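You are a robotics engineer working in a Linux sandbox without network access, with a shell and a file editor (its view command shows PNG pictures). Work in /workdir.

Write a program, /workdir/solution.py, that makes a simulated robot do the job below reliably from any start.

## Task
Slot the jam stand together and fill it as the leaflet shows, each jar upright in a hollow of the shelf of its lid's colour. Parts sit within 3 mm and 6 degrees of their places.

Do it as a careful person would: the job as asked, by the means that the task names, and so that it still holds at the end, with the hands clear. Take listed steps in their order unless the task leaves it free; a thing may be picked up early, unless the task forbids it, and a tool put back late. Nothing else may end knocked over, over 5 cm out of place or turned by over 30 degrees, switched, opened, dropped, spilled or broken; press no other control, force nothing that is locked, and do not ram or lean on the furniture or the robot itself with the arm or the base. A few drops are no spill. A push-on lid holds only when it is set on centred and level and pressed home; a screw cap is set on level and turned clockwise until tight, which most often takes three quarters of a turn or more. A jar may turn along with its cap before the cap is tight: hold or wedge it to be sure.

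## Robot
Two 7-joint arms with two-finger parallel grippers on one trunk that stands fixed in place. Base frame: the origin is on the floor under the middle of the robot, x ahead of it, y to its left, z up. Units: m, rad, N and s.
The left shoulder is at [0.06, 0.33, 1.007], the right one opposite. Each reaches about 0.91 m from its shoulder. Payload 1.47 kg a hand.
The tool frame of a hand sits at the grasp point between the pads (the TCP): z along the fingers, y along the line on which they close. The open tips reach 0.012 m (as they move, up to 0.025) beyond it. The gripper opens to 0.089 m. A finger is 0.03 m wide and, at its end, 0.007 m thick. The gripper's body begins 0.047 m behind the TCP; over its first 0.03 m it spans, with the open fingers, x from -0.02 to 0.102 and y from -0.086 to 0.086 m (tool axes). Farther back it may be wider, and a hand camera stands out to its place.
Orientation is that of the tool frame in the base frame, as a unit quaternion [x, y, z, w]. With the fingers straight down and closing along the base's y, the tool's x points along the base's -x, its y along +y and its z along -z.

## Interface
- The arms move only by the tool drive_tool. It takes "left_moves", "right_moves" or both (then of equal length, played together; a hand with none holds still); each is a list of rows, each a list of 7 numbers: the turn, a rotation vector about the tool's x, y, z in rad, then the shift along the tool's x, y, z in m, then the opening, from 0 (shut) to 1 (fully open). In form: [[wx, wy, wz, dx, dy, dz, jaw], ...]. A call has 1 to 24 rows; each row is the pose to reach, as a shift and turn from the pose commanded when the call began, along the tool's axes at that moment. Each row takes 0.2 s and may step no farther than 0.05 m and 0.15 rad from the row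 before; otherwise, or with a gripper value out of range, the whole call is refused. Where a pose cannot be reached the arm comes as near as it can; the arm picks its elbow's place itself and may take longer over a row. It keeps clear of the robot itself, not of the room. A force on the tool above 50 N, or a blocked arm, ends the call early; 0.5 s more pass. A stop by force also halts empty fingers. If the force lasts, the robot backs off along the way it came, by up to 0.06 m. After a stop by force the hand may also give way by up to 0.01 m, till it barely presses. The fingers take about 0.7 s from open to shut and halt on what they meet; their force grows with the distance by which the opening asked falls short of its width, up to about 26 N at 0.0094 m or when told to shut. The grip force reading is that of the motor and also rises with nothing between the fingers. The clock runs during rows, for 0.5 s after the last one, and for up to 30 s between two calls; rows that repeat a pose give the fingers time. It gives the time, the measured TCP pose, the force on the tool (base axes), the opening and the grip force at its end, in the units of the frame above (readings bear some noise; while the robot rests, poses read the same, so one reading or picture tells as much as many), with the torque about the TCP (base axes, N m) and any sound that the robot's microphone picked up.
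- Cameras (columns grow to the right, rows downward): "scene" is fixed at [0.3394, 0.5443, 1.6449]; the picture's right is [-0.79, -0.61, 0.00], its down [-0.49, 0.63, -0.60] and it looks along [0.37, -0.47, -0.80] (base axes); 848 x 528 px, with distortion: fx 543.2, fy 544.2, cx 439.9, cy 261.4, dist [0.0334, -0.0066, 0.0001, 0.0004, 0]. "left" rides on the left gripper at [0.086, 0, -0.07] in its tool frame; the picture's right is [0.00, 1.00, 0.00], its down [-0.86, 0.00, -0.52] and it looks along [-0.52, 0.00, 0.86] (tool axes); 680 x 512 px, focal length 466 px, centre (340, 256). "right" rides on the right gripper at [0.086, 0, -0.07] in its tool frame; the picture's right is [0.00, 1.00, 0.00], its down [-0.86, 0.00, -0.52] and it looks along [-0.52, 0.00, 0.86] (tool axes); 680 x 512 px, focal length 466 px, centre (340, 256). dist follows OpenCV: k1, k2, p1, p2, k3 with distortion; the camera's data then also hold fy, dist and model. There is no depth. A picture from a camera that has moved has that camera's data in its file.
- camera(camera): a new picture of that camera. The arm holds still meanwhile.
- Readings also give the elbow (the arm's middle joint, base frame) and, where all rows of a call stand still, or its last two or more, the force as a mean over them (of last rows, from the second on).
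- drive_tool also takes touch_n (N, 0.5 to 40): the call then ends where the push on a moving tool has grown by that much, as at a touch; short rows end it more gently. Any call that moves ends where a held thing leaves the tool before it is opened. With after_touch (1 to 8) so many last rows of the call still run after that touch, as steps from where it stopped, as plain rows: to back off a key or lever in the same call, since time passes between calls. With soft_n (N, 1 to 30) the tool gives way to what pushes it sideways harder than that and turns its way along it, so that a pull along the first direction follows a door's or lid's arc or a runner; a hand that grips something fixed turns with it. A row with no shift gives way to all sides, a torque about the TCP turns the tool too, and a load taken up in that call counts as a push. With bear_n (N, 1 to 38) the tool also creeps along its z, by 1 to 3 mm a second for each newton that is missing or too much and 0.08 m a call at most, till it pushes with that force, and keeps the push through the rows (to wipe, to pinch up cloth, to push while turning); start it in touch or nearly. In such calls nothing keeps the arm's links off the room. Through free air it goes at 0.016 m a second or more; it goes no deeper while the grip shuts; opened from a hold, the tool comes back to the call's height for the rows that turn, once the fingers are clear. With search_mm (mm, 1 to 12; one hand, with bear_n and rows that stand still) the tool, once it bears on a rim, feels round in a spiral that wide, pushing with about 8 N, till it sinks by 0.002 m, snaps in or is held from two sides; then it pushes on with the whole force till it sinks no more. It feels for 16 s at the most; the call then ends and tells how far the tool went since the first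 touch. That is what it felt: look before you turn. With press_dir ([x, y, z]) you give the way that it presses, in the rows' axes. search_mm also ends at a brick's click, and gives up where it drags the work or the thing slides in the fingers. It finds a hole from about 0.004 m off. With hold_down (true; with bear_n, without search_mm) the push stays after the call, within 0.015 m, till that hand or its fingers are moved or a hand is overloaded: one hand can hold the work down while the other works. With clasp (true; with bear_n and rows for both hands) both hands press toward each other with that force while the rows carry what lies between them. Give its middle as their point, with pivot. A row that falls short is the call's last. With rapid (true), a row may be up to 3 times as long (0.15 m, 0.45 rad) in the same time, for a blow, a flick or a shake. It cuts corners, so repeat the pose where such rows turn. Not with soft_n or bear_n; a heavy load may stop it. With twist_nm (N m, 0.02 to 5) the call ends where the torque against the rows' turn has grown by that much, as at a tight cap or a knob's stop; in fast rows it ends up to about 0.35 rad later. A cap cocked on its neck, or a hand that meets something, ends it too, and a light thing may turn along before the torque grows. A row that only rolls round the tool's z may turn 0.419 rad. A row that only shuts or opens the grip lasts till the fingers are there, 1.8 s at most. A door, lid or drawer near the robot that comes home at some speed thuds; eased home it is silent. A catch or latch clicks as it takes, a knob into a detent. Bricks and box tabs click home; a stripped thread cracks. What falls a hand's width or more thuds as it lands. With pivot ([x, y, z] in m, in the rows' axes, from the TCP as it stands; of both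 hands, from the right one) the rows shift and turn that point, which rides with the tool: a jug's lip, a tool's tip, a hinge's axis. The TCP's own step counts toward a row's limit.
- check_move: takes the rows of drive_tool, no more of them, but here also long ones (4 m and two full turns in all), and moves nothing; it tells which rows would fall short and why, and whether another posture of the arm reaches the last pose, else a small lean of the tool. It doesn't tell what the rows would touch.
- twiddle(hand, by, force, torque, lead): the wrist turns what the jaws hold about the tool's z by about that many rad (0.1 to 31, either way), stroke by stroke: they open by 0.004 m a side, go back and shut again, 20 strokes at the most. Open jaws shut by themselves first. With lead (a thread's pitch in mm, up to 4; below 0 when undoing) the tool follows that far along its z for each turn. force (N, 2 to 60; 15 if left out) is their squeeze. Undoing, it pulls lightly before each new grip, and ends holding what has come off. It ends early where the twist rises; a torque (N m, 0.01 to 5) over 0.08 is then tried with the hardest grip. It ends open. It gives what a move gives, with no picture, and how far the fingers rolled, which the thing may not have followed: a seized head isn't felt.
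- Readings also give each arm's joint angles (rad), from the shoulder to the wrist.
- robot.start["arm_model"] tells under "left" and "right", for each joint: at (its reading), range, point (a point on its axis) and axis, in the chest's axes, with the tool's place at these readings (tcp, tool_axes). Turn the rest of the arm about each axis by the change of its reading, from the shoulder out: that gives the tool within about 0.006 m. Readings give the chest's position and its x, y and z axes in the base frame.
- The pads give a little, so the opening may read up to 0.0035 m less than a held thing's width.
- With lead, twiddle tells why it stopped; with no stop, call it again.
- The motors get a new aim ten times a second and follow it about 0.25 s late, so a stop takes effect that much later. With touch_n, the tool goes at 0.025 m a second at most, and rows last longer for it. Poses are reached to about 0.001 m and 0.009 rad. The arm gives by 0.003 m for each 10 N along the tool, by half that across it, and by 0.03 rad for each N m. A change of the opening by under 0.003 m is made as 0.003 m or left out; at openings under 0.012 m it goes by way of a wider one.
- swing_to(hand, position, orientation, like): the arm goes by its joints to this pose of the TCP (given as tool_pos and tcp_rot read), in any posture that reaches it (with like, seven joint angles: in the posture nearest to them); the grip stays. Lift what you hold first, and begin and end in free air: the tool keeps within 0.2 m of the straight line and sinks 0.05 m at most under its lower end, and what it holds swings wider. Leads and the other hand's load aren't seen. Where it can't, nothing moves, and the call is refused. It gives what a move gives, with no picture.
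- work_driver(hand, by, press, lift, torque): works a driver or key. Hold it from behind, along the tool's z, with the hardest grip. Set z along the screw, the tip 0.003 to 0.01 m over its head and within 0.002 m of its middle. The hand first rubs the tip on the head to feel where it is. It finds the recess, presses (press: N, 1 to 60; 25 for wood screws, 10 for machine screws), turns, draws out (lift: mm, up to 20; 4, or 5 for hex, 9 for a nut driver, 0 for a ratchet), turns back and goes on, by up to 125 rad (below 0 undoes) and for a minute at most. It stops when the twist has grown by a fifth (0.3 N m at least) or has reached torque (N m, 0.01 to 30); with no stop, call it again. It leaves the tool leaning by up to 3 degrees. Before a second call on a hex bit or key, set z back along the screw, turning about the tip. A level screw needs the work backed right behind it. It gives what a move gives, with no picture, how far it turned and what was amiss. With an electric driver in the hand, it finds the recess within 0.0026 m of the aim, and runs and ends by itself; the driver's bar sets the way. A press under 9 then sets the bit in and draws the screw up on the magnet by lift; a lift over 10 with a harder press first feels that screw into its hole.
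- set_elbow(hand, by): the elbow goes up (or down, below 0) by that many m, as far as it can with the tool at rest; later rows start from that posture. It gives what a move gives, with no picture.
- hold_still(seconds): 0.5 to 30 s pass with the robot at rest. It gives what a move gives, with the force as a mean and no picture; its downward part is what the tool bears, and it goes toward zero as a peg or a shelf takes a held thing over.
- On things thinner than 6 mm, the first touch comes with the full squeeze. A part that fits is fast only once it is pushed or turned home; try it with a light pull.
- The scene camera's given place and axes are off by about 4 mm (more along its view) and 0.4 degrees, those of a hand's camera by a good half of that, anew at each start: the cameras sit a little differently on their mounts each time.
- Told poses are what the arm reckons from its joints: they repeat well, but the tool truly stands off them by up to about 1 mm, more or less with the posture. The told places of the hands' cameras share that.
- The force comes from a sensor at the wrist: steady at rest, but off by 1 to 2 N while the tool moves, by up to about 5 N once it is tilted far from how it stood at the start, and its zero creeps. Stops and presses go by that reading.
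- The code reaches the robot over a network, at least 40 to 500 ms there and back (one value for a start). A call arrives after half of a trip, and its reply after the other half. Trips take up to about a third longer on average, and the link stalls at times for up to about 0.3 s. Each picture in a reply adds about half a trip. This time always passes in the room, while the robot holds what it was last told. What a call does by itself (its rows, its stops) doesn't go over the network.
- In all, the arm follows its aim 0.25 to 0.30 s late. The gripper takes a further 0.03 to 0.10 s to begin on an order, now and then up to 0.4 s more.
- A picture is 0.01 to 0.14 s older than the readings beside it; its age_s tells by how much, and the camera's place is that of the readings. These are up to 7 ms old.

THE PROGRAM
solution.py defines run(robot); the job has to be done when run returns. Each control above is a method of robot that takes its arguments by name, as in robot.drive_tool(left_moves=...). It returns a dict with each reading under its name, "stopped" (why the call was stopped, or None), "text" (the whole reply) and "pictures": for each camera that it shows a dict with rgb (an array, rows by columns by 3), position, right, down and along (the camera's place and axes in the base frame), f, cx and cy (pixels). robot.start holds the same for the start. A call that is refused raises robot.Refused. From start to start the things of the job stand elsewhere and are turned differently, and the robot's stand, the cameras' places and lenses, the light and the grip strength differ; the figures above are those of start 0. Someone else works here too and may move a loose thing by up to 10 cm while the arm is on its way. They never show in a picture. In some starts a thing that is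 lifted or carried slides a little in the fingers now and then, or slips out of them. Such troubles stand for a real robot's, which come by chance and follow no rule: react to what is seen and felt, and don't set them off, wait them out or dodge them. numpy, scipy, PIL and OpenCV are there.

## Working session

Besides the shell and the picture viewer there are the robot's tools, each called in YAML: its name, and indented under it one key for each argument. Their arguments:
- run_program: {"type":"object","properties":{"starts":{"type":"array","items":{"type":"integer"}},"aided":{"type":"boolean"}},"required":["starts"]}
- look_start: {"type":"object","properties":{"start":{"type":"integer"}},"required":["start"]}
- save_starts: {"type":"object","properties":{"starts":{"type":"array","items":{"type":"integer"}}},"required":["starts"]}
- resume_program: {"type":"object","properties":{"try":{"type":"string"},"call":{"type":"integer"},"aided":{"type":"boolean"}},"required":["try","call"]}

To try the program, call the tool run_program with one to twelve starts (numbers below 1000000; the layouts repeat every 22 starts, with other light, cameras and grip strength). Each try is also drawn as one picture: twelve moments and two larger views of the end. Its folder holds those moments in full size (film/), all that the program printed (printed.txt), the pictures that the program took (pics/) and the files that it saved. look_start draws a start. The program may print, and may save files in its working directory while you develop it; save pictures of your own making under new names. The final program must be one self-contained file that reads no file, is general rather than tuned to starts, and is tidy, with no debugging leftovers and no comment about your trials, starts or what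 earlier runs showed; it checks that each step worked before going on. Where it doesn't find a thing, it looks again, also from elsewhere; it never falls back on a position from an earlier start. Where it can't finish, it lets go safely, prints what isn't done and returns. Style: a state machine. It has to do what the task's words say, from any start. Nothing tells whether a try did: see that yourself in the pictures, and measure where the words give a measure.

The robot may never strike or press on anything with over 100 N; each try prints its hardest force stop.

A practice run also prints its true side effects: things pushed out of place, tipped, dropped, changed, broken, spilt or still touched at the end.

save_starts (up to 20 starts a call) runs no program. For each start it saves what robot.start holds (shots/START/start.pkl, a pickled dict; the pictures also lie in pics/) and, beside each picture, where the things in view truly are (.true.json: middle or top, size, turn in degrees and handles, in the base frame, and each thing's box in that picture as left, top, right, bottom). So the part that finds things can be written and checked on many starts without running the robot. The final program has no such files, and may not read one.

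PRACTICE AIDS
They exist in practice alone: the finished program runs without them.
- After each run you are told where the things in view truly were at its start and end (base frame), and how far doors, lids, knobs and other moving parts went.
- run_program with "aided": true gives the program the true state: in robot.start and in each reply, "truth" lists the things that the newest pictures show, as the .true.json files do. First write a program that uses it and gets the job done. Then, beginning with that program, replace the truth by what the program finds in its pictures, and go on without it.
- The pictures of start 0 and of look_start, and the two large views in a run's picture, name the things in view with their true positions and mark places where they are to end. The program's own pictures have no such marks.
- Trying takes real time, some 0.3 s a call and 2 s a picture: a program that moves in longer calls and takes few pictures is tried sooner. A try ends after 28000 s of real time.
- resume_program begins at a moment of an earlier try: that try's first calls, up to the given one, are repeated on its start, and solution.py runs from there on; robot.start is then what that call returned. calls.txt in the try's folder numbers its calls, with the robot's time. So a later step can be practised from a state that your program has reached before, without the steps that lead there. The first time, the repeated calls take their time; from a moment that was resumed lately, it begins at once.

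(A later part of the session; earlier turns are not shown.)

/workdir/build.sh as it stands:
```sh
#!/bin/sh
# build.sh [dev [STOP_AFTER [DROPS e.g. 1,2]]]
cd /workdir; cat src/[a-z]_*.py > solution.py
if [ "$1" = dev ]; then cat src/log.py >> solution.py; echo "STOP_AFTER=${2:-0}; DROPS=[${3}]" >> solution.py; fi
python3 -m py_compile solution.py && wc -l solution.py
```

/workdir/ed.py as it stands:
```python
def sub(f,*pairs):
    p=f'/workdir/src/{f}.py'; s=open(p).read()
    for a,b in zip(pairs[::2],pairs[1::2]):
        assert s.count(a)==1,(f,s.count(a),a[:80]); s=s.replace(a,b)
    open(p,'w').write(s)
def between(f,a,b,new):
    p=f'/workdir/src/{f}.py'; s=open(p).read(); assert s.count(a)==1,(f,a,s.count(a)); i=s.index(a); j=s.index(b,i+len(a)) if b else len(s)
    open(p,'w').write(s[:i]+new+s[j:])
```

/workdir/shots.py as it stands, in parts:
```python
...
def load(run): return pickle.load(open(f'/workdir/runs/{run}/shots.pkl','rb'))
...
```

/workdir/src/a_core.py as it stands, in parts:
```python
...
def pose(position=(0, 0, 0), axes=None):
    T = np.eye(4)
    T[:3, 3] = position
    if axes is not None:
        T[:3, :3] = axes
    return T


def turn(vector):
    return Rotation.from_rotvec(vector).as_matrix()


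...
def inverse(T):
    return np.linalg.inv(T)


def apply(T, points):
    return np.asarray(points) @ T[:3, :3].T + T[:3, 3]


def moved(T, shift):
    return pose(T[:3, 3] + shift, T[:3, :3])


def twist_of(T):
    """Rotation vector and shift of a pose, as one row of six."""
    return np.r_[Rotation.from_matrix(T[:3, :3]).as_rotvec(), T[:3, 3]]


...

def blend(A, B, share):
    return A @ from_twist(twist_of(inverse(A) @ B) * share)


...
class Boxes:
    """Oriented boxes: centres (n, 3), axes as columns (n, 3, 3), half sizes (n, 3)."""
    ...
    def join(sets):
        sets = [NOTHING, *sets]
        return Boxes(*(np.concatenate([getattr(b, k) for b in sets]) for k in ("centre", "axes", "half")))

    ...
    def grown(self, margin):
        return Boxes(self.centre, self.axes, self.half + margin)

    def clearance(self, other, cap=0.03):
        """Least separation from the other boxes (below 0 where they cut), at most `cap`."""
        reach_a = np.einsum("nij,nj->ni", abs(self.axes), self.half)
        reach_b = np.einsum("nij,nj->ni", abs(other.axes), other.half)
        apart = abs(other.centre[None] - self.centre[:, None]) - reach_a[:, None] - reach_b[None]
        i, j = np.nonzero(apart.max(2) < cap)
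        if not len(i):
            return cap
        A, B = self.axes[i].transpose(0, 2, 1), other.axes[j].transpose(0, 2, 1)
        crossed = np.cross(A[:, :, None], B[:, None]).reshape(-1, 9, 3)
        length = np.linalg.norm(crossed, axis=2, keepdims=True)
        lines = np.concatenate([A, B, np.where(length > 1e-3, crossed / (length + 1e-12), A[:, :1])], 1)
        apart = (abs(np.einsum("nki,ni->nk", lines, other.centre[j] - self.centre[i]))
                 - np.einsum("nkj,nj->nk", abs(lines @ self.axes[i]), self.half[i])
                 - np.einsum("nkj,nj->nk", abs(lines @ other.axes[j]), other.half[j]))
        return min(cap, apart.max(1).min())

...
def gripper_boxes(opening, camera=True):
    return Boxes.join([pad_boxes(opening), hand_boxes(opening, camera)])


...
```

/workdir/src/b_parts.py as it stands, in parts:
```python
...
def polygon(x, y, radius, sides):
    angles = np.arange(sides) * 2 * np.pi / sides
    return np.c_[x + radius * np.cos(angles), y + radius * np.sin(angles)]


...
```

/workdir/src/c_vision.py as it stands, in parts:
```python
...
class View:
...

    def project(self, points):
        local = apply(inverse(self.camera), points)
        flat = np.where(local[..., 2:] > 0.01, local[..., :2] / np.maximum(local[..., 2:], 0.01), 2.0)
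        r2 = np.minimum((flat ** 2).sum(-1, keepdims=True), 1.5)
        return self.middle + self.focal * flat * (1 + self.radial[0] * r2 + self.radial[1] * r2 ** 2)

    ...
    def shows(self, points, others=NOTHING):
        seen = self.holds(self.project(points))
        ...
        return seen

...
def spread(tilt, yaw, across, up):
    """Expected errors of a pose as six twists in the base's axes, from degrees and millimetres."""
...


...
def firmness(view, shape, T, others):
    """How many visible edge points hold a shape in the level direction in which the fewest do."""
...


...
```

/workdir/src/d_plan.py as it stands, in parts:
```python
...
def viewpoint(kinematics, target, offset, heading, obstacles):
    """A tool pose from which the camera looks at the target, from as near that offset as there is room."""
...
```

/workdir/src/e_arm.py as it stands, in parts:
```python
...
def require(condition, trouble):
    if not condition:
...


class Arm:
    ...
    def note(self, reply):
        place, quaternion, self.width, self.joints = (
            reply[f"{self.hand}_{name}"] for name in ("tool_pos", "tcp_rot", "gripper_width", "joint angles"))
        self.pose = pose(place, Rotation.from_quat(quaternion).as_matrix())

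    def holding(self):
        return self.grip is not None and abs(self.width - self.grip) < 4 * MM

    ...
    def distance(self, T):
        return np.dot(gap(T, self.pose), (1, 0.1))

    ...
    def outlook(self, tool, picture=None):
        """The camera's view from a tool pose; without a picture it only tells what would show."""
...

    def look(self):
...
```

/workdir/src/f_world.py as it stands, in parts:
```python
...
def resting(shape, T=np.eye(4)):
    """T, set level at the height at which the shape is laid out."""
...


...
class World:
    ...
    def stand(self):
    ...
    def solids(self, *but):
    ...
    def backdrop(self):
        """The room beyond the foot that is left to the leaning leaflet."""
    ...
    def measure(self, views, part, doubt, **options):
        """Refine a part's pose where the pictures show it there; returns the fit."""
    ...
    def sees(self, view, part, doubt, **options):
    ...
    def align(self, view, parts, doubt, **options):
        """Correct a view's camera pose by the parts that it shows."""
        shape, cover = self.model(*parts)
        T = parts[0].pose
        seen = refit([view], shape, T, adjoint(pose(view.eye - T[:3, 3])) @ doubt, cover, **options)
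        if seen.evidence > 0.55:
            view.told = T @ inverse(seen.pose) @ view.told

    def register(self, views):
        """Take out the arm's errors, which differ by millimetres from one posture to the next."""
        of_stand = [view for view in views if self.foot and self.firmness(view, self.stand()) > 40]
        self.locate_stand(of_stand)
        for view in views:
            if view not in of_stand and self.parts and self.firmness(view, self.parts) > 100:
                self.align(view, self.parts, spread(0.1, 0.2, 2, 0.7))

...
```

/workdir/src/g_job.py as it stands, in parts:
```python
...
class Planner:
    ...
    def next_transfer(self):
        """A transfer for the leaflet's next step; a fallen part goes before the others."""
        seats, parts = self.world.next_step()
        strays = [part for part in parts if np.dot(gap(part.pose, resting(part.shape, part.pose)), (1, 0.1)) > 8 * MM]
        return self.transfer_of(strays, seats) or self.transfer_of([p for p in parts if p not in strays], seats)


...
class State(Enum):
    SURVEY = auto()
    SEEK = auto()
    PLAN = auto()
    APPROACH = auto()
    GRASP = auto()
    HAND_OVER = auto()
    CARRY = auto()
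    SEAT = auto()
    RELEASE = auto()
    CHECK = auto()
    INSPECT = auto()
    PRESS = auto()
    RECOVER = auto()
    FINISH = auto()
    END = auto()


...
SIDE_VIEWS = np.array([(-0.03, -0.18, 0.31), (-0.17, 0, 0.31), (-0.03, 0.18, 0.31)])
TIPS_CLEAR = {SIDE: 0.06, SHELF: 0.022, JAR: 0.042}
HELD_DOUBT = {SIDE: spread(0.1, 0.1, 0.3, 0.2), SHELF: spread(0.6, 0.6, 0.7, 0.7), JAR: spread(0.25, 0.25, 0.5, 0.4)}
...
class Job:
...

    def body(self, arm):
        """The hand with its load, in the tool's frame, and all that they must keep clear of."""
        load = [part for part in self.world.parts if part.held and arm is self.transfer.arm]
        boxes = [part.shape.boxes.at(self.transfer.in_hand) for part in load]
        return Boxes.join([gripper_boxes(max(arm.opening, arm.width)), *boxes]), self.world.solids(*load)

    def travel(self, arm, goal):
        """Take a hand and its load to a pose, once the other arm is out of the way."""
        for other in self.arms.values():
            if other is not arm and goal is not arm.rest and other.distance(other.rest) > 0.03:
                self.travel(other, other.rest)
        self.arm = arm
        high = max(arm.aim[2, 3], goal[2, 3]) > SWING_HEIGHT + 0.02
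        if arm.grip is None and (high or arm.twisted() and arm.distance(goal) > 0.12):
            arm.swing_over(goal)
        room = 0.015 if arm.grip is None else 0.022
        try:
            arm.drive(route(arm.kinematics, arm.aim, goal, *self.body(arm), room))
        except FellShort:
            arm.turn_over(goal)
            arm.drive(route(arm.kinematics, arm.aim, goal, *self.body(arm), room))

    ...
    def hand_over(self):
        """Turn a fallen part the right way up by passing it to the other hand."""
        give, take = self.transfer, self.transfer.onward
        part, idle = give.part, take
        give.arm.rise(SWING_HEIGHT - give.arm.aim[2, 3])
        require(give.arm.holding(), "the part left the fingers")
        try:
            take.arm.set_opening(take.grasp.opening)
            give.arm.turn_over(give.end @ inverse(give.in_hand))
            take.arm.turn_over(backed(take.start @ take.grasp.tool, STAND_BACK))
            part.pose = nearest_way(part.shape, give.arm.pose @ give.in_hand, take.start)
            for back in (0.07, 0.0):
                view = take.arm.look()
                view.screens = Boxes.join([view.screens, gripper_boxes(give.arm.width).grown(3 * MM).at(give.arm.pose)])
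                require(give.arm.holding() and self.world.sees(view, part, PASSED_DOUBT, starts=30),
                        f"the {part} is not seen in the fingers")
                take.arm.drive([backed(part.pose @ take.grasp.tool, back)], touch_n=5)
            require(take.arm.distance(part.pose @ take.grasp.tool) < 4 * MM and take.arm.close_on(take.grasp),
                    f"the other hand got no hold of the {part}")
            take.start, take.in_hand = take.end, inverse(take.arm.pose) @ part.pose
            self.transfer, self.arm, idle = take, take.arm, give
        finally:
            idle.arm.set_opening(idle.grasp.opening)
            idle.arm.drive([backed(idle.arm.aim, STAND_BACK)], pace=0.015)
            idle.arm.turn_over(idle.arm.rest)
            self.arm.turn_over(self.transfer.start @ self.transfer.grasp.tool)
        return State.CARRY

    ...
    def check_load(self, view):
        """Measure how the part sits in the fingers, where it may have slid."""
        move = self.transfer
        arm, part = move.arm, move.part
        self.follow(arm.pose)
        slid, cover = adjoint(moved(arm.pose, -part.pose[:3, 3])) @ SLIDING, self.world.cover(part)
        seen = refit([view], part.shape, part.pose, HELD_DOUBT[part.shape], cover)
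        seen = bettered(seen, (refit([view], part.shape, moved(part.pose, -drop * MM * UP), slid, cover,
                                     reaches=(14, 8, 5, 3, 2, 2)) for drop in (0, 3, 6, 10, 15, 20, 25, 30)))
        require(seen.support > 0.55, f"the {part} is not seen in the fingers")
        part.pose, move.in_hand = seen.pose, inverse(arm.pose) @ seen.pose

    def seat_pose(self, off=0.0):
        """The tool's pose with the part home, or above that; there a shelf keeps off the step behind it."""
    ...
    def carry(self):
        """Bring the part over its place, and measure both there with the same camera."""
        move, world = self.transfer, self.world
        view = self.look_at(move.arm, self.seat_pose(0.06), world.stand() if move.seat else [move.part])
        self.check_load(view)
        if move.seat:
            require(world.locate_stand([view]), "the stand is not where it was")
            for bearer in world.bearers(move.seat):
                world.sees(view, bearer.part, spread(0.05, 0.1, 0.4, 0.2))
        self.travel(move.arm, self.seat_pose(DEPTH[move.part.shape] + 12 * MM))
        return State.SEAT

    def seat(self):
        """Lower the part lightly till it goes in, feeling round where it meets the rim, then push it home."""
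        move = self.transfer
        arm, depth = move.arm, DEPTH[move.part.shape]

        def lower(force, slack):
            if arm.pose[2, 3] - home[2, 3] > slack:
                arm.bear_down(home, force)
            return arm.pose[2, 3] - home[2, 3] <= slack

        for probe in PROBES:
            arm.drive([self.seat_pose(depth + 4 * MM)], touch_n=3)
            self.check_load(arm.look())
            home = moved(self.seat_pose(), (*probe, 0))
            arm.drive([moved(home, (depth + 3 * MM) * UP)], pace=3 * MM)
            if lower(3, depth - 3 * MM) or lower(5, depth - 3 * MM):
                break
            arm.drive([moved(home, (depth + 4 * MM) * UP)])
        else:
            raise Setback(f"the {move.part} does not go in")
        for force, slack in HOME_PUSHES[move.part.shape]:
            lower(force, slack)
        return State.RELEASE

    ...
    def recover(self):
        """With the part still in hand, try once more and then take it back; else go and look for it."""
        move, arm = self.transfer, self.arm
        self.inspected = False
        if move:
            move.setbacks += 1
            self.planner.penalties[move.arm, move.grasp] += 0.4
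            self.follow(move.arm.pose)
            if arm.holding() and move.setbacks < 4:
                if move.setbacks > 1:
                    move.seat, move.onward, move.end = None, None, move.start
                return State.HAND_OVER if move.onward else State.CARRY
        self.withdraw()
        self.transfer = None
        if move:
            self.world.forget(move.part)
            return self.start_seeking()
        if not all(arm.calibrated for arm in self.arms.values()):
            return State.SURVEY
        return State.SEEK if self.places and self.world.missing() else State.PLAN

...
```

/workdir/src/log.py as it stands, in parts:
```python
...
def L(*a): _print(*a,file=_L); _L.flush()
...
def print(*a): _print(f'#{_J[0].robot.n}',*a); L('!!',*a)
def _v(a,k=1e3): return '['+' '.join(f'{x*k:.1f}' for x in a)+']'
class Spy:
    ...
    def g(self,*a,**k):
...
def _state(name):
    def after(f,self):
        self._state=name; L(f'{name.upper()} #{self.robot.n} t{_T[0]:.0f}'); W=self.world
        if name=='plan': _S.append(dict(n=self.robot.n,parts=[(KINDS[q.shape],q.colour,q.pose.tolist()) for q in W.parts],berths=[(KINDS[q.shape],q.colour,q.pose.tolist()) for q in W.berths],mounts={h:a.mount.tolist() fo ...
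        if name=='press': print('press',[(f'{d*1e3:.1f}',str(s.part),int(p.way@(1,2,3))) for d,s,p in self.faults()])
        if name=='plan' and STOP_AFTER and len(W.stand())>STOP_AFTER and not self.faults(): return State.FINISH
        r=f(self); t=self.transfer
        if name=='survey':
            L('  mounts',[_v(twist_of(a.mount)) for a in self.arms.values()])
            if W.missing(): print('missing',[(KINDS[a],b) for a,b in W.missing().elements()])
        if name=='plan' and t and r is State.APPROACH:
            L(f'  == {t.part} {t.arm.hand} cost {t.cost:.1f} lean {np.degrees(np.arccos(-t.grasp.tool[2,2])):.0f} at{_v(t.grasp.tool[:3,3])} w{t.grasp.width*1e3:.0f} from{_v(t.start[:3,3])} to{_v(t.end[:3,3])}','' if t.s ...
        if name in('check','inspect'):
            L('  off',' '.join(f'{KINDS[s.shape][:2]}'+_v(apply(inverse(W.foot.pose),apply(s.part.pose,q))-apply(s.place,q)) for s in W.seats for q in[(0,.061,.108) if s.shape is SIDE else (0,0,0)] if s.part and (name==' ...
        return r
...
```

```bash
cd /workdir && python - <<'E'
exec(open('/workdir/ed.py').read())
sub('g_job',
'''    CARRY = auto()
''','''    CARRY = auto()
    GAUGE = auto()
''',
'''TIPS_CLEAR = ''','''GAUGE_VIEWS = [(*xy, z) for radius, z in ((0.27, 0.18), (0.33, 0.25)) for xy in polygon(0, 0, radius, 24)]
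TIPS_CLEAR = ''',
'''        """Take a hand and its load to a pose, once the other arm is out of the way."""
        for other in self.arms.values():
            if other is not arm and goal is not arm.rest and other.distance(other.rest) > 0.03:
                self.travel(other, other.rest)
        self.arm = arm
''','''        """Take a hand and its load to a pose, once the other arm, unless it has a load, is out of the way."""
        other = self.other(arm)
        if other.grip is None:
            if goal is not arm.rest and other.distance(other.rest) > 0.03:
                self.travel(other, other.rest)
            self.arm = arm
''',
'''    def body(self, arm):
''','''    def other(self, arm):
        return next(other for other in self.arms.values() if other is not arm)

    def body(self, arm):
''',
'''        """Measure how the part sits in the fingers, where it may have slid."""
        move = self.transfer
        arm, part = move.arm, move.part
''','''        """Measure how the part sits in the fingers, where it may have slid; a side shows only its edge."""
        move = self.transfer
        arm, part, before = move.arm, move.part, move.in_hand
''',
'''        part.pose, move.in_hand = seen.pose, inverse(arm.pose) @ seen.pose
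''','''        part.pose, move.in_hand = seen.pose, inverse(arm.pose) @ seen.pose
        require(part.shape is not SIDE or apart(before, move.in_hand) < 3 * MM, f"the {part} has slid in the fingers")
''',
'''        self.travel(move.arm, self.seat_pose(DEPTH[move.part.shape] + 12 * MM))
        return State.SEAT
''','''        return State.GAUGE if move.setbacks else State.SEAT

    def gauge(self):
        """After a setback, measure the held part against its surroundings with the other hand's camera too."""
        move, world = self.transfer, self.world
        part, other = move.part, self.other(move.arm)
        marks = world.stand() if move.seat else [mark for mark in world.parts if mark is not part]
        holder, middle = move.arm.boxes(), apply(part.pose, part.shape.edges.point.mean(0))
        keep_out = Boxes.join([world.backdrop(), world.solids(), holder]).grown(0.04)
        tools = [viewpoint(other.kinematics, middle, offset, 0.0, keep_out)
                 for offset in GAUGE_VIEWS if offset[1] * np.sign(other.kinematics.shoulder[1]) > 0.1]

        def screened(view):
            view.screens = Boxes.join([view.screens, holder])
            return view

        def firm(tool):
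            return min(world.firmness(screened(other.outlook(tool)), group) for group in ([part], marks))

        tool = max((tool for tool in tools if tool is not None), key=firm, default=None)
        if tool is not None:
            other.opening = FULL_OPENING
            with contextlib.suppress(FellShort):
                self.travel(other, tool)
            view = screened(other.look())
            if world.align(view, marks, POSTURE_DOUBT) and world.sees(view, part, PASSED_DOUBT, starts=30):
                world.measure([view, move.arm.look()], part, PASSED_DOUBT, starts=0, reaches=(3, 2, 2))
                move.in_hand = inverse(move.arm.pose) @ part.pose
        return State.SEAT
''',
'''        for probe in PROBES:
''','''        self.travel(arm, self.seat_pose(depth + 12 * MM))
        for probe in PROBES:
''',
'''            if arm.holding() and move.setbacks < 4:
                if move.setbacks > 1:''','''            if arm.holding() and move.setbacks < 6:
                if move.setbacks > 3:''',
'''np.dot(gap(part.pose, resting(part.shape, part.pose)), (1, 0.1)) > 8 * MM''','''apart(part.pose, resting(part.shape, part.pose)) > 8 * MM''')
sub('a_core','''def blend(''','''def apart(A, B):
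    """How far two poses are apart, with their angle counted at a lever of 0.1 m."""
    return np.dot(gap(A, B), (1, 0.1))


def blend(''',
'''        apart = abs(other.centre[None]''','''        space = abs(other.centre[None]''','np.nonzero(apart.max(2) < cap)','np.nonzero(space.max(2) < cap)',
'''        apart = (abs(np.einsum''','''        space = (abs(np.einsum''','min(cap, apart.max(1).min())','min(cap, space.max(1).min())')
sub('e_arm','np.dot(gap(T, self.pose), (1, 0.1))','apart(T, self.pose)',
'''        place, quaternion, self.width, self.joints = (
            reply[f"{self.hand}_{name}"] for name in ("tool_pos", "tcp_rot", "gripper_width", "joint angles"))
''','''        place, quaternion, self.width, self.joints, self.elbow = (
            reply[f"{self.hand}_{name}"] for name in ("tool_pos", "tcp_rot", "gripper_width", "joint angles", "elbow"))
''',
'''    def holding(self):
''','''    def boxes(self):
        """The room that the gripper and the forearm take up."""
        wrist = apply(self.pose, (0, 0, -WRIST_TO_TCP[2]))
        return Boxes.join([gripper_boxes(self.width).grown(3 * MM).at(self.pose), rod(np.array(self.elbow), wrist, 0.07)])

    def holding(self):
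''')
sub('g_job','''                view.screens = Boxes.join([view.screens, gripper_boxes(give.arm.width).grown(3 * MM).at(give.arm.pose)])
''','''                view.screens = Boxes.join([view.screens, give.arm.boxes()])
''')
sub('f_world','''        """Correct a view's camera pose by the parts that it shows."""''','''        """Correct a view's camera pose by the parts that it shows; False if it doesn't show them."""''',
'''            view.told = T @ inverse(seen.pose) @ view.told
''','''            view.told = T @ inverse(seen.pose) @ view.told
        return seen.evidence > 0.55
''','self.align(view, self.parts, spread(0.1, 0.2, 2, 0.7))','self.align(view, self.parts, POSTURE_DOUBT)',
'SWAY = ','POSTURE_DOUBT = spread(0.1, 0.2, 2, 0.7)\nSWAY = ')
sub('c_vision','''    def project(self, points):
''','''    def screened(self, boxes):
        self.screens = Boxes.join([self.screens, boxes])
        return self

    def project(self, points):
''')
sub('g_job','''        def screened(view):
            view.screens = Boxes.join([view.screens, holder])
            return view

''','','screened(other.outlook(tool))','other.outlook(tool).screened(holder)','screened(other.look())','other.look().screened(holder)',
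'''                view = take.arm.look()
                view.screens = Boxes.join([view.screens, give.arm.boxes()])
''','''                view = take.arm.look().screened(give.arm.boxes())
''')
s=open('src/log.py').read()
s=s.replace("        if name=='survey':\n","""        if name=='grasp' and -len(W.stand()) in DROPS and -len(W.stand()) not in self.robot.dropped:
            self.robot.dropped.add(-len(W.stand())); g=np.random.default_rng(); t.true=t.in_hand; A=t.arm.pose
            d=g.uniform(3,18)*MM; t.in_hand=pose(axes=turn((0,g.normal()*1.5*DEG,0)))@inverse(A)@moved(A@t.in_hand,d*UP); print('slide',_v([d]))
        if name in('carry','gauge','seat') and hasattr(t,'true'): L('  ERR',name,_v(twist_of(inverse(t.true)@t.in_hand)))
        if name=='survey':\n""")
open('src/log.py','w').write(s)
E
grep -n "elbow" /workdir/tmp/*.py | head -3; python - <<'E'
import pickle
s=pickle.load(open('/workdir/shots/0/start.pkl','rb')) if __import__('os').path.exists('/workdir/shots/0/start.pkl') else {}
print([k for k in s])
E
./build.sh dev 2 -1,-2
```

```text
['stopped', 'text', 'clock', 'left_tool_pos', 'left_tcp_rot', 'left_force', 'left_moment', 'left_gripper_width', 'left_finger_force', 'left_joint angles', 'left_elbow', 'right_tool_pos', 'right_tcp_rot', 'right_force', 'right_moment', 'right_gripper_width', 'right_finger_force', 'right_joint angles', 'right_elbow', 'chest position', 'chest axes', 'pictures', 'arm_model']
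2168 solution.py
```

run_program:
  starts: [112,110,115,118,121,128,119,111]
  aided: true

```text
start 112: the program ran to its end; ended at 428 s after 231 calls; force stops 0; side effects: none; picture: runs/040_start112/film.png
truly, at the start (base frame, m): slate foot middle [0.404, -0.063, 0.76], turned -81.0 degrees; stepped side middle [0.342, 0.152, 0.815], turned -92.0 degrees; stepped side middle [0.34, 0.107, 0.815], turned -92.0 degrees; red jar shelf middle [0.347, 0.32, 0.768], turned -2.0 degrees; red jam jar middle [0.287, -0.256, 0.776], turned -89.0 degrees; red jam jar middle [0.343, -0.371, 0.776], turned -129.0 degrees; red jam jar middle [0.396, -0.312, 0.776], turned -169.0 degrees; orange jar shelf middle [0.349, 0.408, 0.768], turned -2.0 degrees; orange jam jar middle [0.288, -0.314, 0.776], turned -49.0 degrees; orange jam jar middle [0.341, -0.255, 0.776], turned -89.0 degrees; orange jam jar middle [0.397, -0.37, 0.776], turned -129.0 degrees; purple jar shelf middle [0.344, 0.232, 0.768], turned -2.0 degrees; purple jam jar middle [0.289, -0.372, 0.776], turned -9.0 degrees; purple jam jar middle [0.342, -0.313, 0.776], turned -49.0 degrees; purple jam jar middle [0.395, -0.254, 0.776], turned -89.0 degrees; leaflet middle [0.649, 0.005, 0.883], turned -89.0 degrees
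truly, at the end (base frame, m): slate foot middle [0.404, -0.063, 0.76], turned -81.0 degrees; stepped side middle [0.39, 0.032, 0.816], turned -81.0 degrees; stepped side middle [0.418, -0.158, 0.816], turned -81.0 degrees; red jam jar middle [0.287, -0.256, 0.776], turned -89.0 degrees; red jam jar middle [0.343, -0.371, 0.776], turned -129.0 degrees; red jam jar middle [0.396, -0.312, 0.776], turned -169.0 degrees; orange jam jar middle [0.288, -0.314, 0.776], turned -49.0 degrees; orange jam jar middle [0.341, -0.255, 0.776], turned -89.0 degrees; orange jam jar middle [0.397, -0.37, 0.776], turned -129.0 degrees; purple jam jar middle [0.289, -0.372, 0.776], turned -9.0 degrees; purple jam jar middle [0.342, -0.313, 0.776], turned -49.0 degrees; purple jam jar middle [0.395, -0.254, 0.776], turned -89.0 degrees
#50 slide [6.9]
#53 CARRY: the side has slid in the fingers
#66 SEAT: the side has slid in the fingers
#79 SEAT: the side has slid in the fingers
#92 SEAT: the side has slid in the fingers
#156 slide [4.2]
#160 CARRY: the side has slid in the fingers
#173 SEAT: the side is not seen in the fingers
#176 CARRY: the side is not seen in the fingers
#179 CARRY: the side is not seen in the fingers
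#183 CARRY: the side is not seen in the fingers
#186 CARRY: the side is not seen in the fingers
#230 Not done: still to be put in: purple shelf, orange shelf, red shelf, purple jar, purple jar, purple jar, orange jar, orange jar, orange jar, red jar, red jar, red jar
#231 t 428.2 MB 505

start 110: the program ran to its end; ended at 478 s after 206 calls; force stops 0; side effects: none; picture: runs/040_start110/film.png
truly, at the start (base frame, m): slate foot middle [0.741, -0.071, 0.76], turned -13.0 degrees; stepped side middle [0.715, 0.163, 0.815], turned -99.0 degrees; stepped side middle [0.709, 0.119, 0.815], turned -99.0 degrees; red jar shelf middle [0.741, 0.329, 0.768], turned -9.0 degrees; red jam jar middle [0.632, -0.265, 0.776], turned -94.0 degrees; red jam jar middle [0.678, -0.384, 0.776], turned -134.0 degrees; red jam jar middle [0.736, -0.33, 0.776], turned -174.0 degrees; orange jar shelf middle [0.754, 0.416, 0.768], turned -9.0 degrees; orange jam jar middle [0.628, -0.323, 0.776], turned -54.0 degrees; orange jam jar middle [0.686, -0.268, 0.776], turned -94.0 degrees; orange jam jar middle [0.732, -0.388, 0.776], turned -134.0 degrees; purple jar shelf middle [0.727, 0.242, 0.768], turned -9.0 degrees; purple jam jar middle [0.625, -0.381, 0.776], turned -14.0 degrees; purple jam jar middle [0.682, -0.326, 0.776], turned -54.0 degrees; purple jam jar middle [0.746, -0.265, 0.776], turned -77.0 degrees; copper hopper middle [0.182, -0.793, 0.773], turned 133.0 degrees
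truly, at the end (base frame, m): slate foot middle [0.741, -0.071, 0.76], turned -13.0 degrees; stepped side middle [0.648, -0.05, 0.817], turned -13.0 degrees; stepped side middle [0.835, -0.093, 0.817], turned -13.0 degrees; red jar shelf middle [0.741, 0.329, 0.768], turned -9.0 degrees; red jam jar middle [0.632, -0.265, 0.776], turned -94.0 degrees; red jam jar middle [0.678, -0.384, 0.776], turned -134.0 degrees; red jam jar middle [0.736, -0.33, 0.776], turned -174.0 degrees; orange jar shelf middle [0.754, 0.416, 0.768], turned -9.0 degrees; orange jam jar middle [0.628, -0.323, 0.776], turned -54.0 degrees; orange jam jar middle [0.686, -0.268, 0.776], turned -94.0 degrees; orange jam jar middle [0.732, -0.388, 0.776], turned -134.0 degrees; purple jar shelf middle [0.727, 0.242, 0.768], turned -9.0 degrees; purple jam jar middle [0.625, -0.381, 0.776], turned -14.0 degrees; purple jam jar middle [0.682, -0.326, 0.776], turned -54.0 degrees; purple jam jar middle [0.746, -0.265, 0.776], turned -77.0 degrees
#46 slide [12.1]
#56 CARRY: the side has slid in the fingers
#91 slide [12.2]
#95 CARRY: the side has slid in the fingers
#108 SEAT: the side has slid in the fingers
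#121 SEAT: the side has slid in the fingers
#134 SEAT: the side has slid in the fingers
#148 SEAT: the side has slid in the fingers
#161 SEAT: the side has slid in the fingers
#205 Not done: still to be put in: purple shelf, orange shelf, red shelf, purple jar, purple jar, purple jar, orange jar, orange jar, orange jar, red jar, red jar, red jar
#206 t 477.6 MB 505

start 115: the program ran to its end; ended at 275 s after 165 calls; force stops 0; side effects: none; picture: runs/040_start115/film.png
truly, at the start (base frame, m): slate foot middle [0.656, -0.126, 0.76], turned 166.0 degrees; stepped side middle [0.709, 0.089, 0.815], turned -94.0 degrees; stepped side middle [0.706, 0.044, 0.815], turned -94.0 degrees; red jar shelf middle [0.72, 0.257, 0.768], turned -4.0 degrees; red jam jar middle [0.596, -0.315, 0.776], turned -92.0 degrees; red jam jar middle [0.647, -0.433, 0.776], turned -132.0 degrees; red jam jar middle [0.702, -0.376, 0.776], turned -172.0 degrees; orange jar shelf middle [0.726, 0.344, 0.768], turned -4.0 degrees; orange jam jar middle [0.594, -0.373, 0.776], turned -52.0 degrees; orange jam jar middle [0.65, -0.317, 0.776], turned -92.0 degrees; orange jam jar middle [0.701, -0.434, 0.776], turned -132.0 degrees; purple jar shelf middle [0.714, 0.169, 0.768], turned -4.0 degrees; purple jam jar middle [0.593, -0.431, 0.776], turned -12.0 degrees; purple jam jar middle [0.648, -0.375, 0.776], turned -52.0 degrees; purple jam jar middle [0.704, -0.318, 0.776], turned -92.0 degrees; rimmed jar board middle [0.648, -0.375, 0.756], turned -92.0 degrees
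truly, at the end (base frame, m): slate foot middle [0.656, -0.126, 0.76], turned 166.0 degrees; stepped side middle [0.563, -0.103, 0.817], turned 166.0 degrees; stepped side middle [0.75, -0.149, 0.817], turned 166.0 degrees; red jar shelf middle [0.72, 0.257, 0.768], turned -4.0 degrees; red jam jar middle [0.596, -0.315, 0.776], turned -92.0 degrees; red jam jar middle [0.647, -0.433, 0.776], turned -132.0 degrees; red jam jar middle [0.702, -0.376, 0.776], turned -172.0 degrees; orange jar shelf middle [0.726, 0.344, 0.768], turned -4.0 degrees; orange jam jar middle [0.594, -0.373, 0.776], turned -52.0 degrees; orange jam jar middle [0.65, -0.317, 0.776], turned -92.0 degrees; orange jam jar middle [0.701, -0.434, 0.776], turned -132.0 degrees; purple jar shelf middle [0.714, 0.169, 0.768], turned -4.0 degrees; purple jam jar middle [0.593, -0.431, 0.776], turned -12.0 degrees; purple jam jar middle [0.648, -0.375, 0.776], turned -52.0 degrees; purple jam jar middle [0.704, -0.318, 0.776], turned -92.0 degrees
#46 slide [6.7]
#50 CARRY: the side has slid in the fingers
#80 press [('1.7', 'side', -1)]
#109 slide [3.6]
#113 CARRY: the side has slid in the fingers
#164 Not done: still to be put in: purple shelf, orange shelf, red shelf, purple jar, purple jar, purple jar, orange jar, orange jar, orange jar, red jar, red jar, red jar
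#165 t 274.9 MB 505

start 118: the program ran to its end; ended at 241 s after 139 calls; force stops 0; side effects: none; picture: runs/040_start118/film.png
truly, at the start (base frame, m): slate foot middle [0.647, -0.046, 0.76], turned 18.0 degrees; stepped side middle [0.614, 0.173, 0.815], turned -86.0 degrees; stepped side middle [0.617, 0.128, 0.815], turned -86.0 degrees; red jar shelf middle [0.602, 0.341, 0.768], turned 4.0 degrees; red jam jar middle [0.594, -0.24, 0.776], turned -82.0 degrees; red jam jar middle [0.664, -0.347, 0.776], turned -122.0 degrees; red jam jar middle [0.709, -0.282, 0.776], turned -162.0 degrees; orange jar shelf middle [0.596, 0.429, 0.768], turned 4.0 degrees; orange jam jar middle [0.602, -0.297, 0.776], turned -42.0 degrees; orange jam jar middle [0.647, -0.232, 0.776], turned -82.0 degrees; orange jam jar middle [0.717, -0.339, 0.776], turned -122.0 degrees; purple jar shelf middle [0.608, 0.253, 0.768], turned 4.0 degrees; purple jam jar middle [0.61, -0.355, 0.776], turned -2.0 degrees; purple jam jar middle [0.655, -0.29, 0.776], turned -42.0 degrees; purple jam jar middle [0.701, -0.225, 0.776], turned -82.0 degrees; copper hopper middle [0.221, -0.83, 0.773], turned 142.0 degrees
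truly, at the end (base frame, m): slate foot middle [0.647, -0.046, 0.76], turned 18.0 degrees; stepped side middle [0.738, -0.017, 0.817], turned 17.0 degrees; stepped side middle [0.556, -0.075, 0.817], turned 18.0 degrees; red jar shelf middle [0.602, 0.341, 0.768], turned 4.0 degrees; red jam jar middle [0.594, -0.24, 0.776], turned -82.0 degrees; red jam jar middle [0.664, -0.347, 0.776], turned -122.0 degrees; red jam jar middle [0.709, -0.282, 0.776], turned -162.0 degrees; orange jar shelf middle [0.596, 0.429, 0.768], turned 4.0 degrees; orange jam jar middle [0.602, -0.297, 0.776], turned -42.0 degrees; orange jam jar middle [0.647, -0.232, 0.776], turned -82.0 degrees; orange jam jar middle [0.717, -0.339, 0.776], turned -122.0 degrees; purple jar shelf middle [0.608, 0.253, 0.768], turned 4.0 degrees; purple jam jar middle [0.61, -0.355, 0.776], turned -2.0 degrees; purple jam jar middle [0.655, -0.29, 0.776], turned -42.0 degrees; purple jam jar middle [0.701, -0.225, 0.776], turned -82.0 degrees
#43 slide [16.9]
#47 CARRY: the side has slid in the fingers
#82 slide [3.4]
#86 CARRY: the side has slid in the fingers
#138 Not done: still to be put in: purple shelf, orange shelf, red shelf, purple jar, purple jar, purple jar, orange jar, orange jar, orange jar, red jar, red jar, red jar
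#139 t 240.5 MB 505

start 121: the program ran to its end; ended at 286 s after 146 calls; force stops 0; side effects: none; picture: runs/040_start121/film.png
truly, at the start (base frame, m): slate foot middle [0.565, -0.257, 0.76], turned 155.0 degrees; stepped side middle [0.658, -0.04, 0.815], turned -94.0 degrees; stepped side middle [0.655, -0.085, 0.815], turned -94.0 degrees; red jar shelf middle [0.67, 0.128, 0.768], turned -4.0 degrees; red jam jar middle [0.473, -0.424, 0.776], turned -102.0 degrees; red jam jar middle [0.502, -0.549, 0.776], turned -142.0 degrees; red jam jar middle [0.566, -0.503, 0.776], turned 178.0 degrees; orange jar shelf middle [0.677, 0.215, 0.768], turned -4.0 degrees; orange jam jar middle [0.461, -0.481, 0.776], turned -62.0 degrees; orange jam jar middle [0.525, -0.435, 0.776], turned -102.0 degrees; orange jam jar middle [0.555, -0.56, 0.776], turned -142.0 degrees; purple jar shelf middle [0.664, 0.04, 0.768], turned -4.0 degrees; purple jam jar middle [0.449, -0.538, 0.776], turned -22.0 degrees; purple jam jar middle [0.514, -0.492, 0.776], turned -62.0 degrees; purple jam jar middle [0.578, -0.446, 0.776], turned -102.0 degrees; rimmed jar board middle [0.514, -0.492, 0.756], turned -102.0 degrees
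truly, at the end (base frame, m): slate foot middle [0.565, -0.257, 0.76], turned 156.0 degrees; stepped side middle [0.652, -0.297, 0.817], turned 156.0 degrees; stepped side middle [0.477, -0.218, 0.817], turned 156.0 degrees; red jam jar middle [0.473, -0.424, 0.776], turned -102.0 degrees; red jam jar middle [0.502, -0.549, 0.776], turned -142.0 degrees; red jam jar middle [0.566, -0.503, 0.776], turned 178.0 degrees; orange jam jar middle [0.461, -0.481, 0.776], turned -62.0 degrees; orange jam jar middle [0.525, -0.435, 0.776], turned -102.0 degrees; orange jam jar middle [0.555, -0.56, 0.776], turned -142.0 degrees; purple jar shelf middle [0.664, 0.04, 0.768], turned -4.0 degrees; purple jam jar middle [0.449, -0.538, 0.776], turned -22.0 degrees; purple jam jar middle [0.514, -0.492, 0.776], turned -62.0 degrees; purple jam jar middle [0.578, -0.446, 0.776], turned -102.0 degrees; rimmed jar board middle [0.514, -0.492, 0.756], turned -102.0 degrees
#43 slide [8.2]
#47 CARRY: the side has slid in the fingers
#87 slide [13.8]
#91 CARRY: the side has slid in the fingers
#122 press [('1.6', 'side', -3)]
#145 Not done: still to be put in: purple shelf, orange shelf, red shelf, purple jar, purple jar, purple jar, orange jar, orange jar, orange jar, red jar, red jar, red jar
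#146 t 285.7 MB 505

start 128: the program ran to its end; ended at 380 s after 178 calls; force stops 0; side effects: none; picture: runs/040_start128/film.png
truly, at the start (base frame, m): slate foot middle [0.547, -0.414, 0.76], turned -124.0 degrees; stepped side middle [0.718, -0.242, 0.815], turned -116.0 degrees; stepped side middle [0.698, -0.282, 0.815], turned -116.0 degrees; red jar shelf middle [0.792, -0.091, 0.768], turned -26.0 degrees; red jam jar middle [0.419, -0.539, 0.776], turned -121.0 degrees; red jam jar middle [0.405, -0.667, 0.776], turned -161.0 degrees; red jam jar middle [0.481, -0.645, 0.776], turned 159.0 degrees; orange jar shelf middle [0.83, -0.012, 0.768], turned -26.0 degrees; orange jam jar middle [0.389, -0.589, 0.776], turned -81.0 degrees; orange jam jar middle [0.466, -0.568, 0.776], turned -121.0 degrees; orange jam jar middle [0.451, -0.695, 0.776], turned -161.0 degrees; purple jar shelf middle [0.753, -0.17, 0.768], turned -26.0 degrees; purple jam jar middle [0.359, -0.638, 0.776], turned -41.0 degrees; purple jam jar middle [0.435, -0.617, 0.776], turned -81.0 degrees; purple jam jar middle [0.512, -0.596, 0.776], turned -121.0 degrees; rimmed jar board middle [0.435, -0.617, 0.756], turned -121.0 degrees
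truly, at the end (base frame, m): slate foot middle [0.547, -0.414, 0.76], turned -124.0 degrees; stepped side middle [0.493, -0.493, 0.817], turned -124.0 degrees; stepped side middle [0.601, -0.335, 0.817], turned -124.0 degrees; red jar shelf middle [0.792, -0.091, 0.768], turned -26.0 degrees; red jam jar middle [0.419, -0.539, 0.776], turned -121.0 degrees; red jam jar middle [0.405, -0.667, 0.776], turned -161.0 degrees; red jam jar middle [0.481, -0.645, 0.776], turned 159.0 degrees; orange jar shelf middle [0.83, -0.012, 0.768], turned -26.0 degrees; orange jam jar middle [0.389, -0.589, 0.776], turned -81.0 degrees; orange jam jar middle [0.466, -0.568, 0.776], turned -121.0 degrees; orange jam jar middle [0.451, -0.695, 0.776], turned -161.0 degrees; purple jar shelf middle [0.753, -0.17, 0.768], turned -26.0 degrees; purple jam jar middle [0.359, -0.638, 0.776], turned -41.0 degrees; purple jam jar middle [0.435, -0.617, 0.776], turned -81.0 degrees; purple jam jar middle [0.512, -0.596, 0.776], turned -121.0 degrees; rimmed jar board middle [0.435, -0.617, 0.756], turned -121.0 degrees
#33 missing [('jar', 'purple')]
#54 slide [15.7]
#57 CARRY: the side has slid in the fingers
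#69 SEAT: the side has slid in the fingers
#106 slide [9.9]
#110 CARRY: the side is not seen in the fingers
#113 CARRY: the side is not seen in the fingers
#116 CARRY: the side has slid in the fingers
#140 CHECK: the side is not where it was put
#177 Not done: still to be put in: purple shelf, orange shelf, red shelf, purple jar, purple jar, purple jar, orange jar, orange jar, orange jar, red jar, red jar, red jar
#178 t 379.1 MB 507

start 119: the program ran to its end; ended at 251 s after 133 calls; force stops 0; side effects: none; picture: runs/040_start119/film.png
truly, at the start (base frame, m): slate foot middle [0.726, -0.036, 0.76], turned -95.0 degrees; stepped side middle [0.725, 0.186, 0.815], turned -86.0 degrees; stepped side middle [0.728, 0.141, 0.815], turned -86.0 degrees; red jar shelf middle [0.713, 0.353, 0.768], turned 4.0 degrees; red jam jar middle [0.613, -0.231, 0.776], turned -83.0 degrees; red jam jar middle [0.681, -0.339, 0.776], turned -123.0 degrees; red jam jar middle [0.728, -0.275, 0.776], turned -163.0 degrees; orange jar shelf middle [0.707, 0.441, 0.768], turned 4.0 degrees; orange jam jar middle [0.621, -0.289, 0.776], turned -43.0 degrees; orange jam jar middle [0.667, -0.224, 0.776], turned -83.0 degrees; orange jam jar middle [0.735, -0.333, 0.776], turned -123.0 degrees; purple jar shelf middle [0.719, 0.266, 0.768], turned 4.0 degrees; purple jam jar middle [0.628, -0.346, 0.776], turned -3.0 degrees; purple jam jar middle [0.674, -0.282, 0.776], turned -43.0 degrees; purple jam jar middle [0.721, -0.218, 0.776], turned -83.0 degrees; ribbed parts board middle [0.716, 0.304, 0.759], turned -86.0 degrees
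truly, at the end (base frame, m): slate foot middle [0.726, -0.036, 0.76], turned -95.0 degrees; stepped side middle [0.734, 0.06, 0.817], turned -95.0 degrees; stepped side middle [0.718, -0.132, 0.817], turned -95.0 degrees; red jar shelf middle [0.713, 0.353, 0.768], turned 4.0 degrees; red jam jar middle [0.613, -0.231, 0.776], turned -83.0 degrees; red jam jar middle [0.681, -0.339, 0.776], turned -123.0 degrees; red jam jar middle [0.728, -0.275, 0.776], turned -163.0 degrees; orange jar shelf middle [0.707, 0.441, 0.768], turned 4.0 degrees; orange jam jar middle [0.621, -0.289, 0.776], turned -43.0 degrees; orange jam jar middle [0.667, -0.224, 0.776], turned -83.0 degrees; orange jam jar middle [0.735, -0.333, 0.776], turned -123.0 degrees; purple jar shelf middle [0.719, 0.266, 0.768], turned 4.0 degrees; purple jam jar middle [0.628, -0.346, 0.776], turned -3.0 degrees; purple jam jar middle [0.674, -0.282, 0.776], turned -43.0 degrees; purple jam jar middle [0.721, -0.218, 0.776], turned -83.0 degrees
#42 slide [4.4]
#45 CARRY: the side has slid in the fingers
#76 slide [5.2]
#79 CARRY: the side has slid in the fingers
#92 SEAT: the side has slid in the fingers
#105 SEAT: the side has slid in the fingers
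#132 Not done: still to be put in: purple shelf, orange shelf, red shelf, purple jar, purple jar, purple jar, orange jar, orange jar, orange jar, red jar, red jar, red jar
#133 t 250.7 MB 507

start 111: the program ran to its end; ended at 314 s after 176 calls; force stops 0; side effects: none; picture: runs/040_start111/film.png
truly, at the start (base frame, m): slate foot middle [0.494, -0.031, 0.76], turned -173.0 degrees; stepped side middle [0.42, 0.192, 0.815], turned -79.0 degrees; stepped side middle [0.428, 0.148, 0.815], turned -79.0 degrees; red jar shelf middle [0.389, 0.358, 0.768], turned 11.0 degrees; red jam jar middle [0.461, -0.227, 0.776], turned -72.0 degrees; red jam jar middle [0.549, -0.321, 0.776], turned -112.0 degrees; red jam jar middle [0.582, -0.249, 0.776], turned -152.0 degrees; orange jar shelf middle [0.373, 0.444, 0.768], turned 11.0 degrees; orange jam jar middle [0.479, -0.282, 0.776], turned -32.0 degrees; orange jam jar middle [0.512, -0.21, 0.776], turned -72.0 degrees; orange jam jar middle [0.6, -0.304, 0.776], turned -112.0 degrees; purple jar shelf middle [0.405, 0.271, 0.768], turned 11.0 degrees; purple jam jar middle [0.497, -0.338, 0.776], turned 8.0 degrees; purple jam jar middle [0.53, -0.266, 0.776], turned -32.0 degrees; purple jam jar middle [0.563, -0.193, 0.776], turned -72.0 degrees; rimmed jar board middle [0.53, -0.266, 0.756], turned -72.0 degrees
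truly, at the end (base frame, m): slate foot middle [0.494, -0.031, 0.76], turned -173.0 degrees; stepped side middle [0.4, -0.041, 0.817], turned -174.0 degrees; stepped side middle [0.59, -0.02, 0.817], turned -173.0 degrees; red jar shelf middle [0.389, 0.358, 0.768], turned 11.0 degrees; red jam jar middle [0.461, -0.227, 0.776], turned -72.0 degrees; red jam jar middle [0.549, -0.321, 0.776], turned -112.0 degrees; red jam jar middle [0.582, -0.249, 0.776], turned -152.0 degrees; orange jar shelf middle [0.373, 0.444, 0.768], turned 11.0 degrees; orange jam jar middle [0.479, -0.282, 0.776], turned -32.0 degrees; orange jam jar middle [0.512, -0.21, 0.776], turned -72.0 degrees; orange jam jar middle [0.6, -0.304, 0.776], turned -112.0 degrees; purple jar shelf middle [0.405, 0.271, 0.768], turned 11.0 degrees; purple jam jar middle [0.497, -0.338, 0.776], turned 8.0 degrees; purple jam jar middle [0.53, -0.266, 0.776], turned -32.0 degrees; purple jam jar middle [0.563, -0.193, 0.776], turned -72.0 degrees
#46 slide [14.3]
#50 CARRY: the side has slid in the fingers
#63 SEAT: the side has slid in the fingers
#76 SEAT: the side has slid in the fingers
#109 slide [16.5]
#112 CARRY: the side is not seen in the fingers
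#115 CARRY: the side is not seen in the fingers
#118 CARRY: the side is not seen in the fingers
#121 CARRY: the side is not seen in the fingers
#124 CARRY: the side is not seen in the fingers
#127 CARRY: the side is not seen in the fingers
#175 Not done: still to be put in: purple shelf, orange shelf, red shelf, purple jar, purple jar, purple jar, orange jar, orange jar, orange jar, red jar, red jar, red jar
#176 t 313.8 MB 504
```

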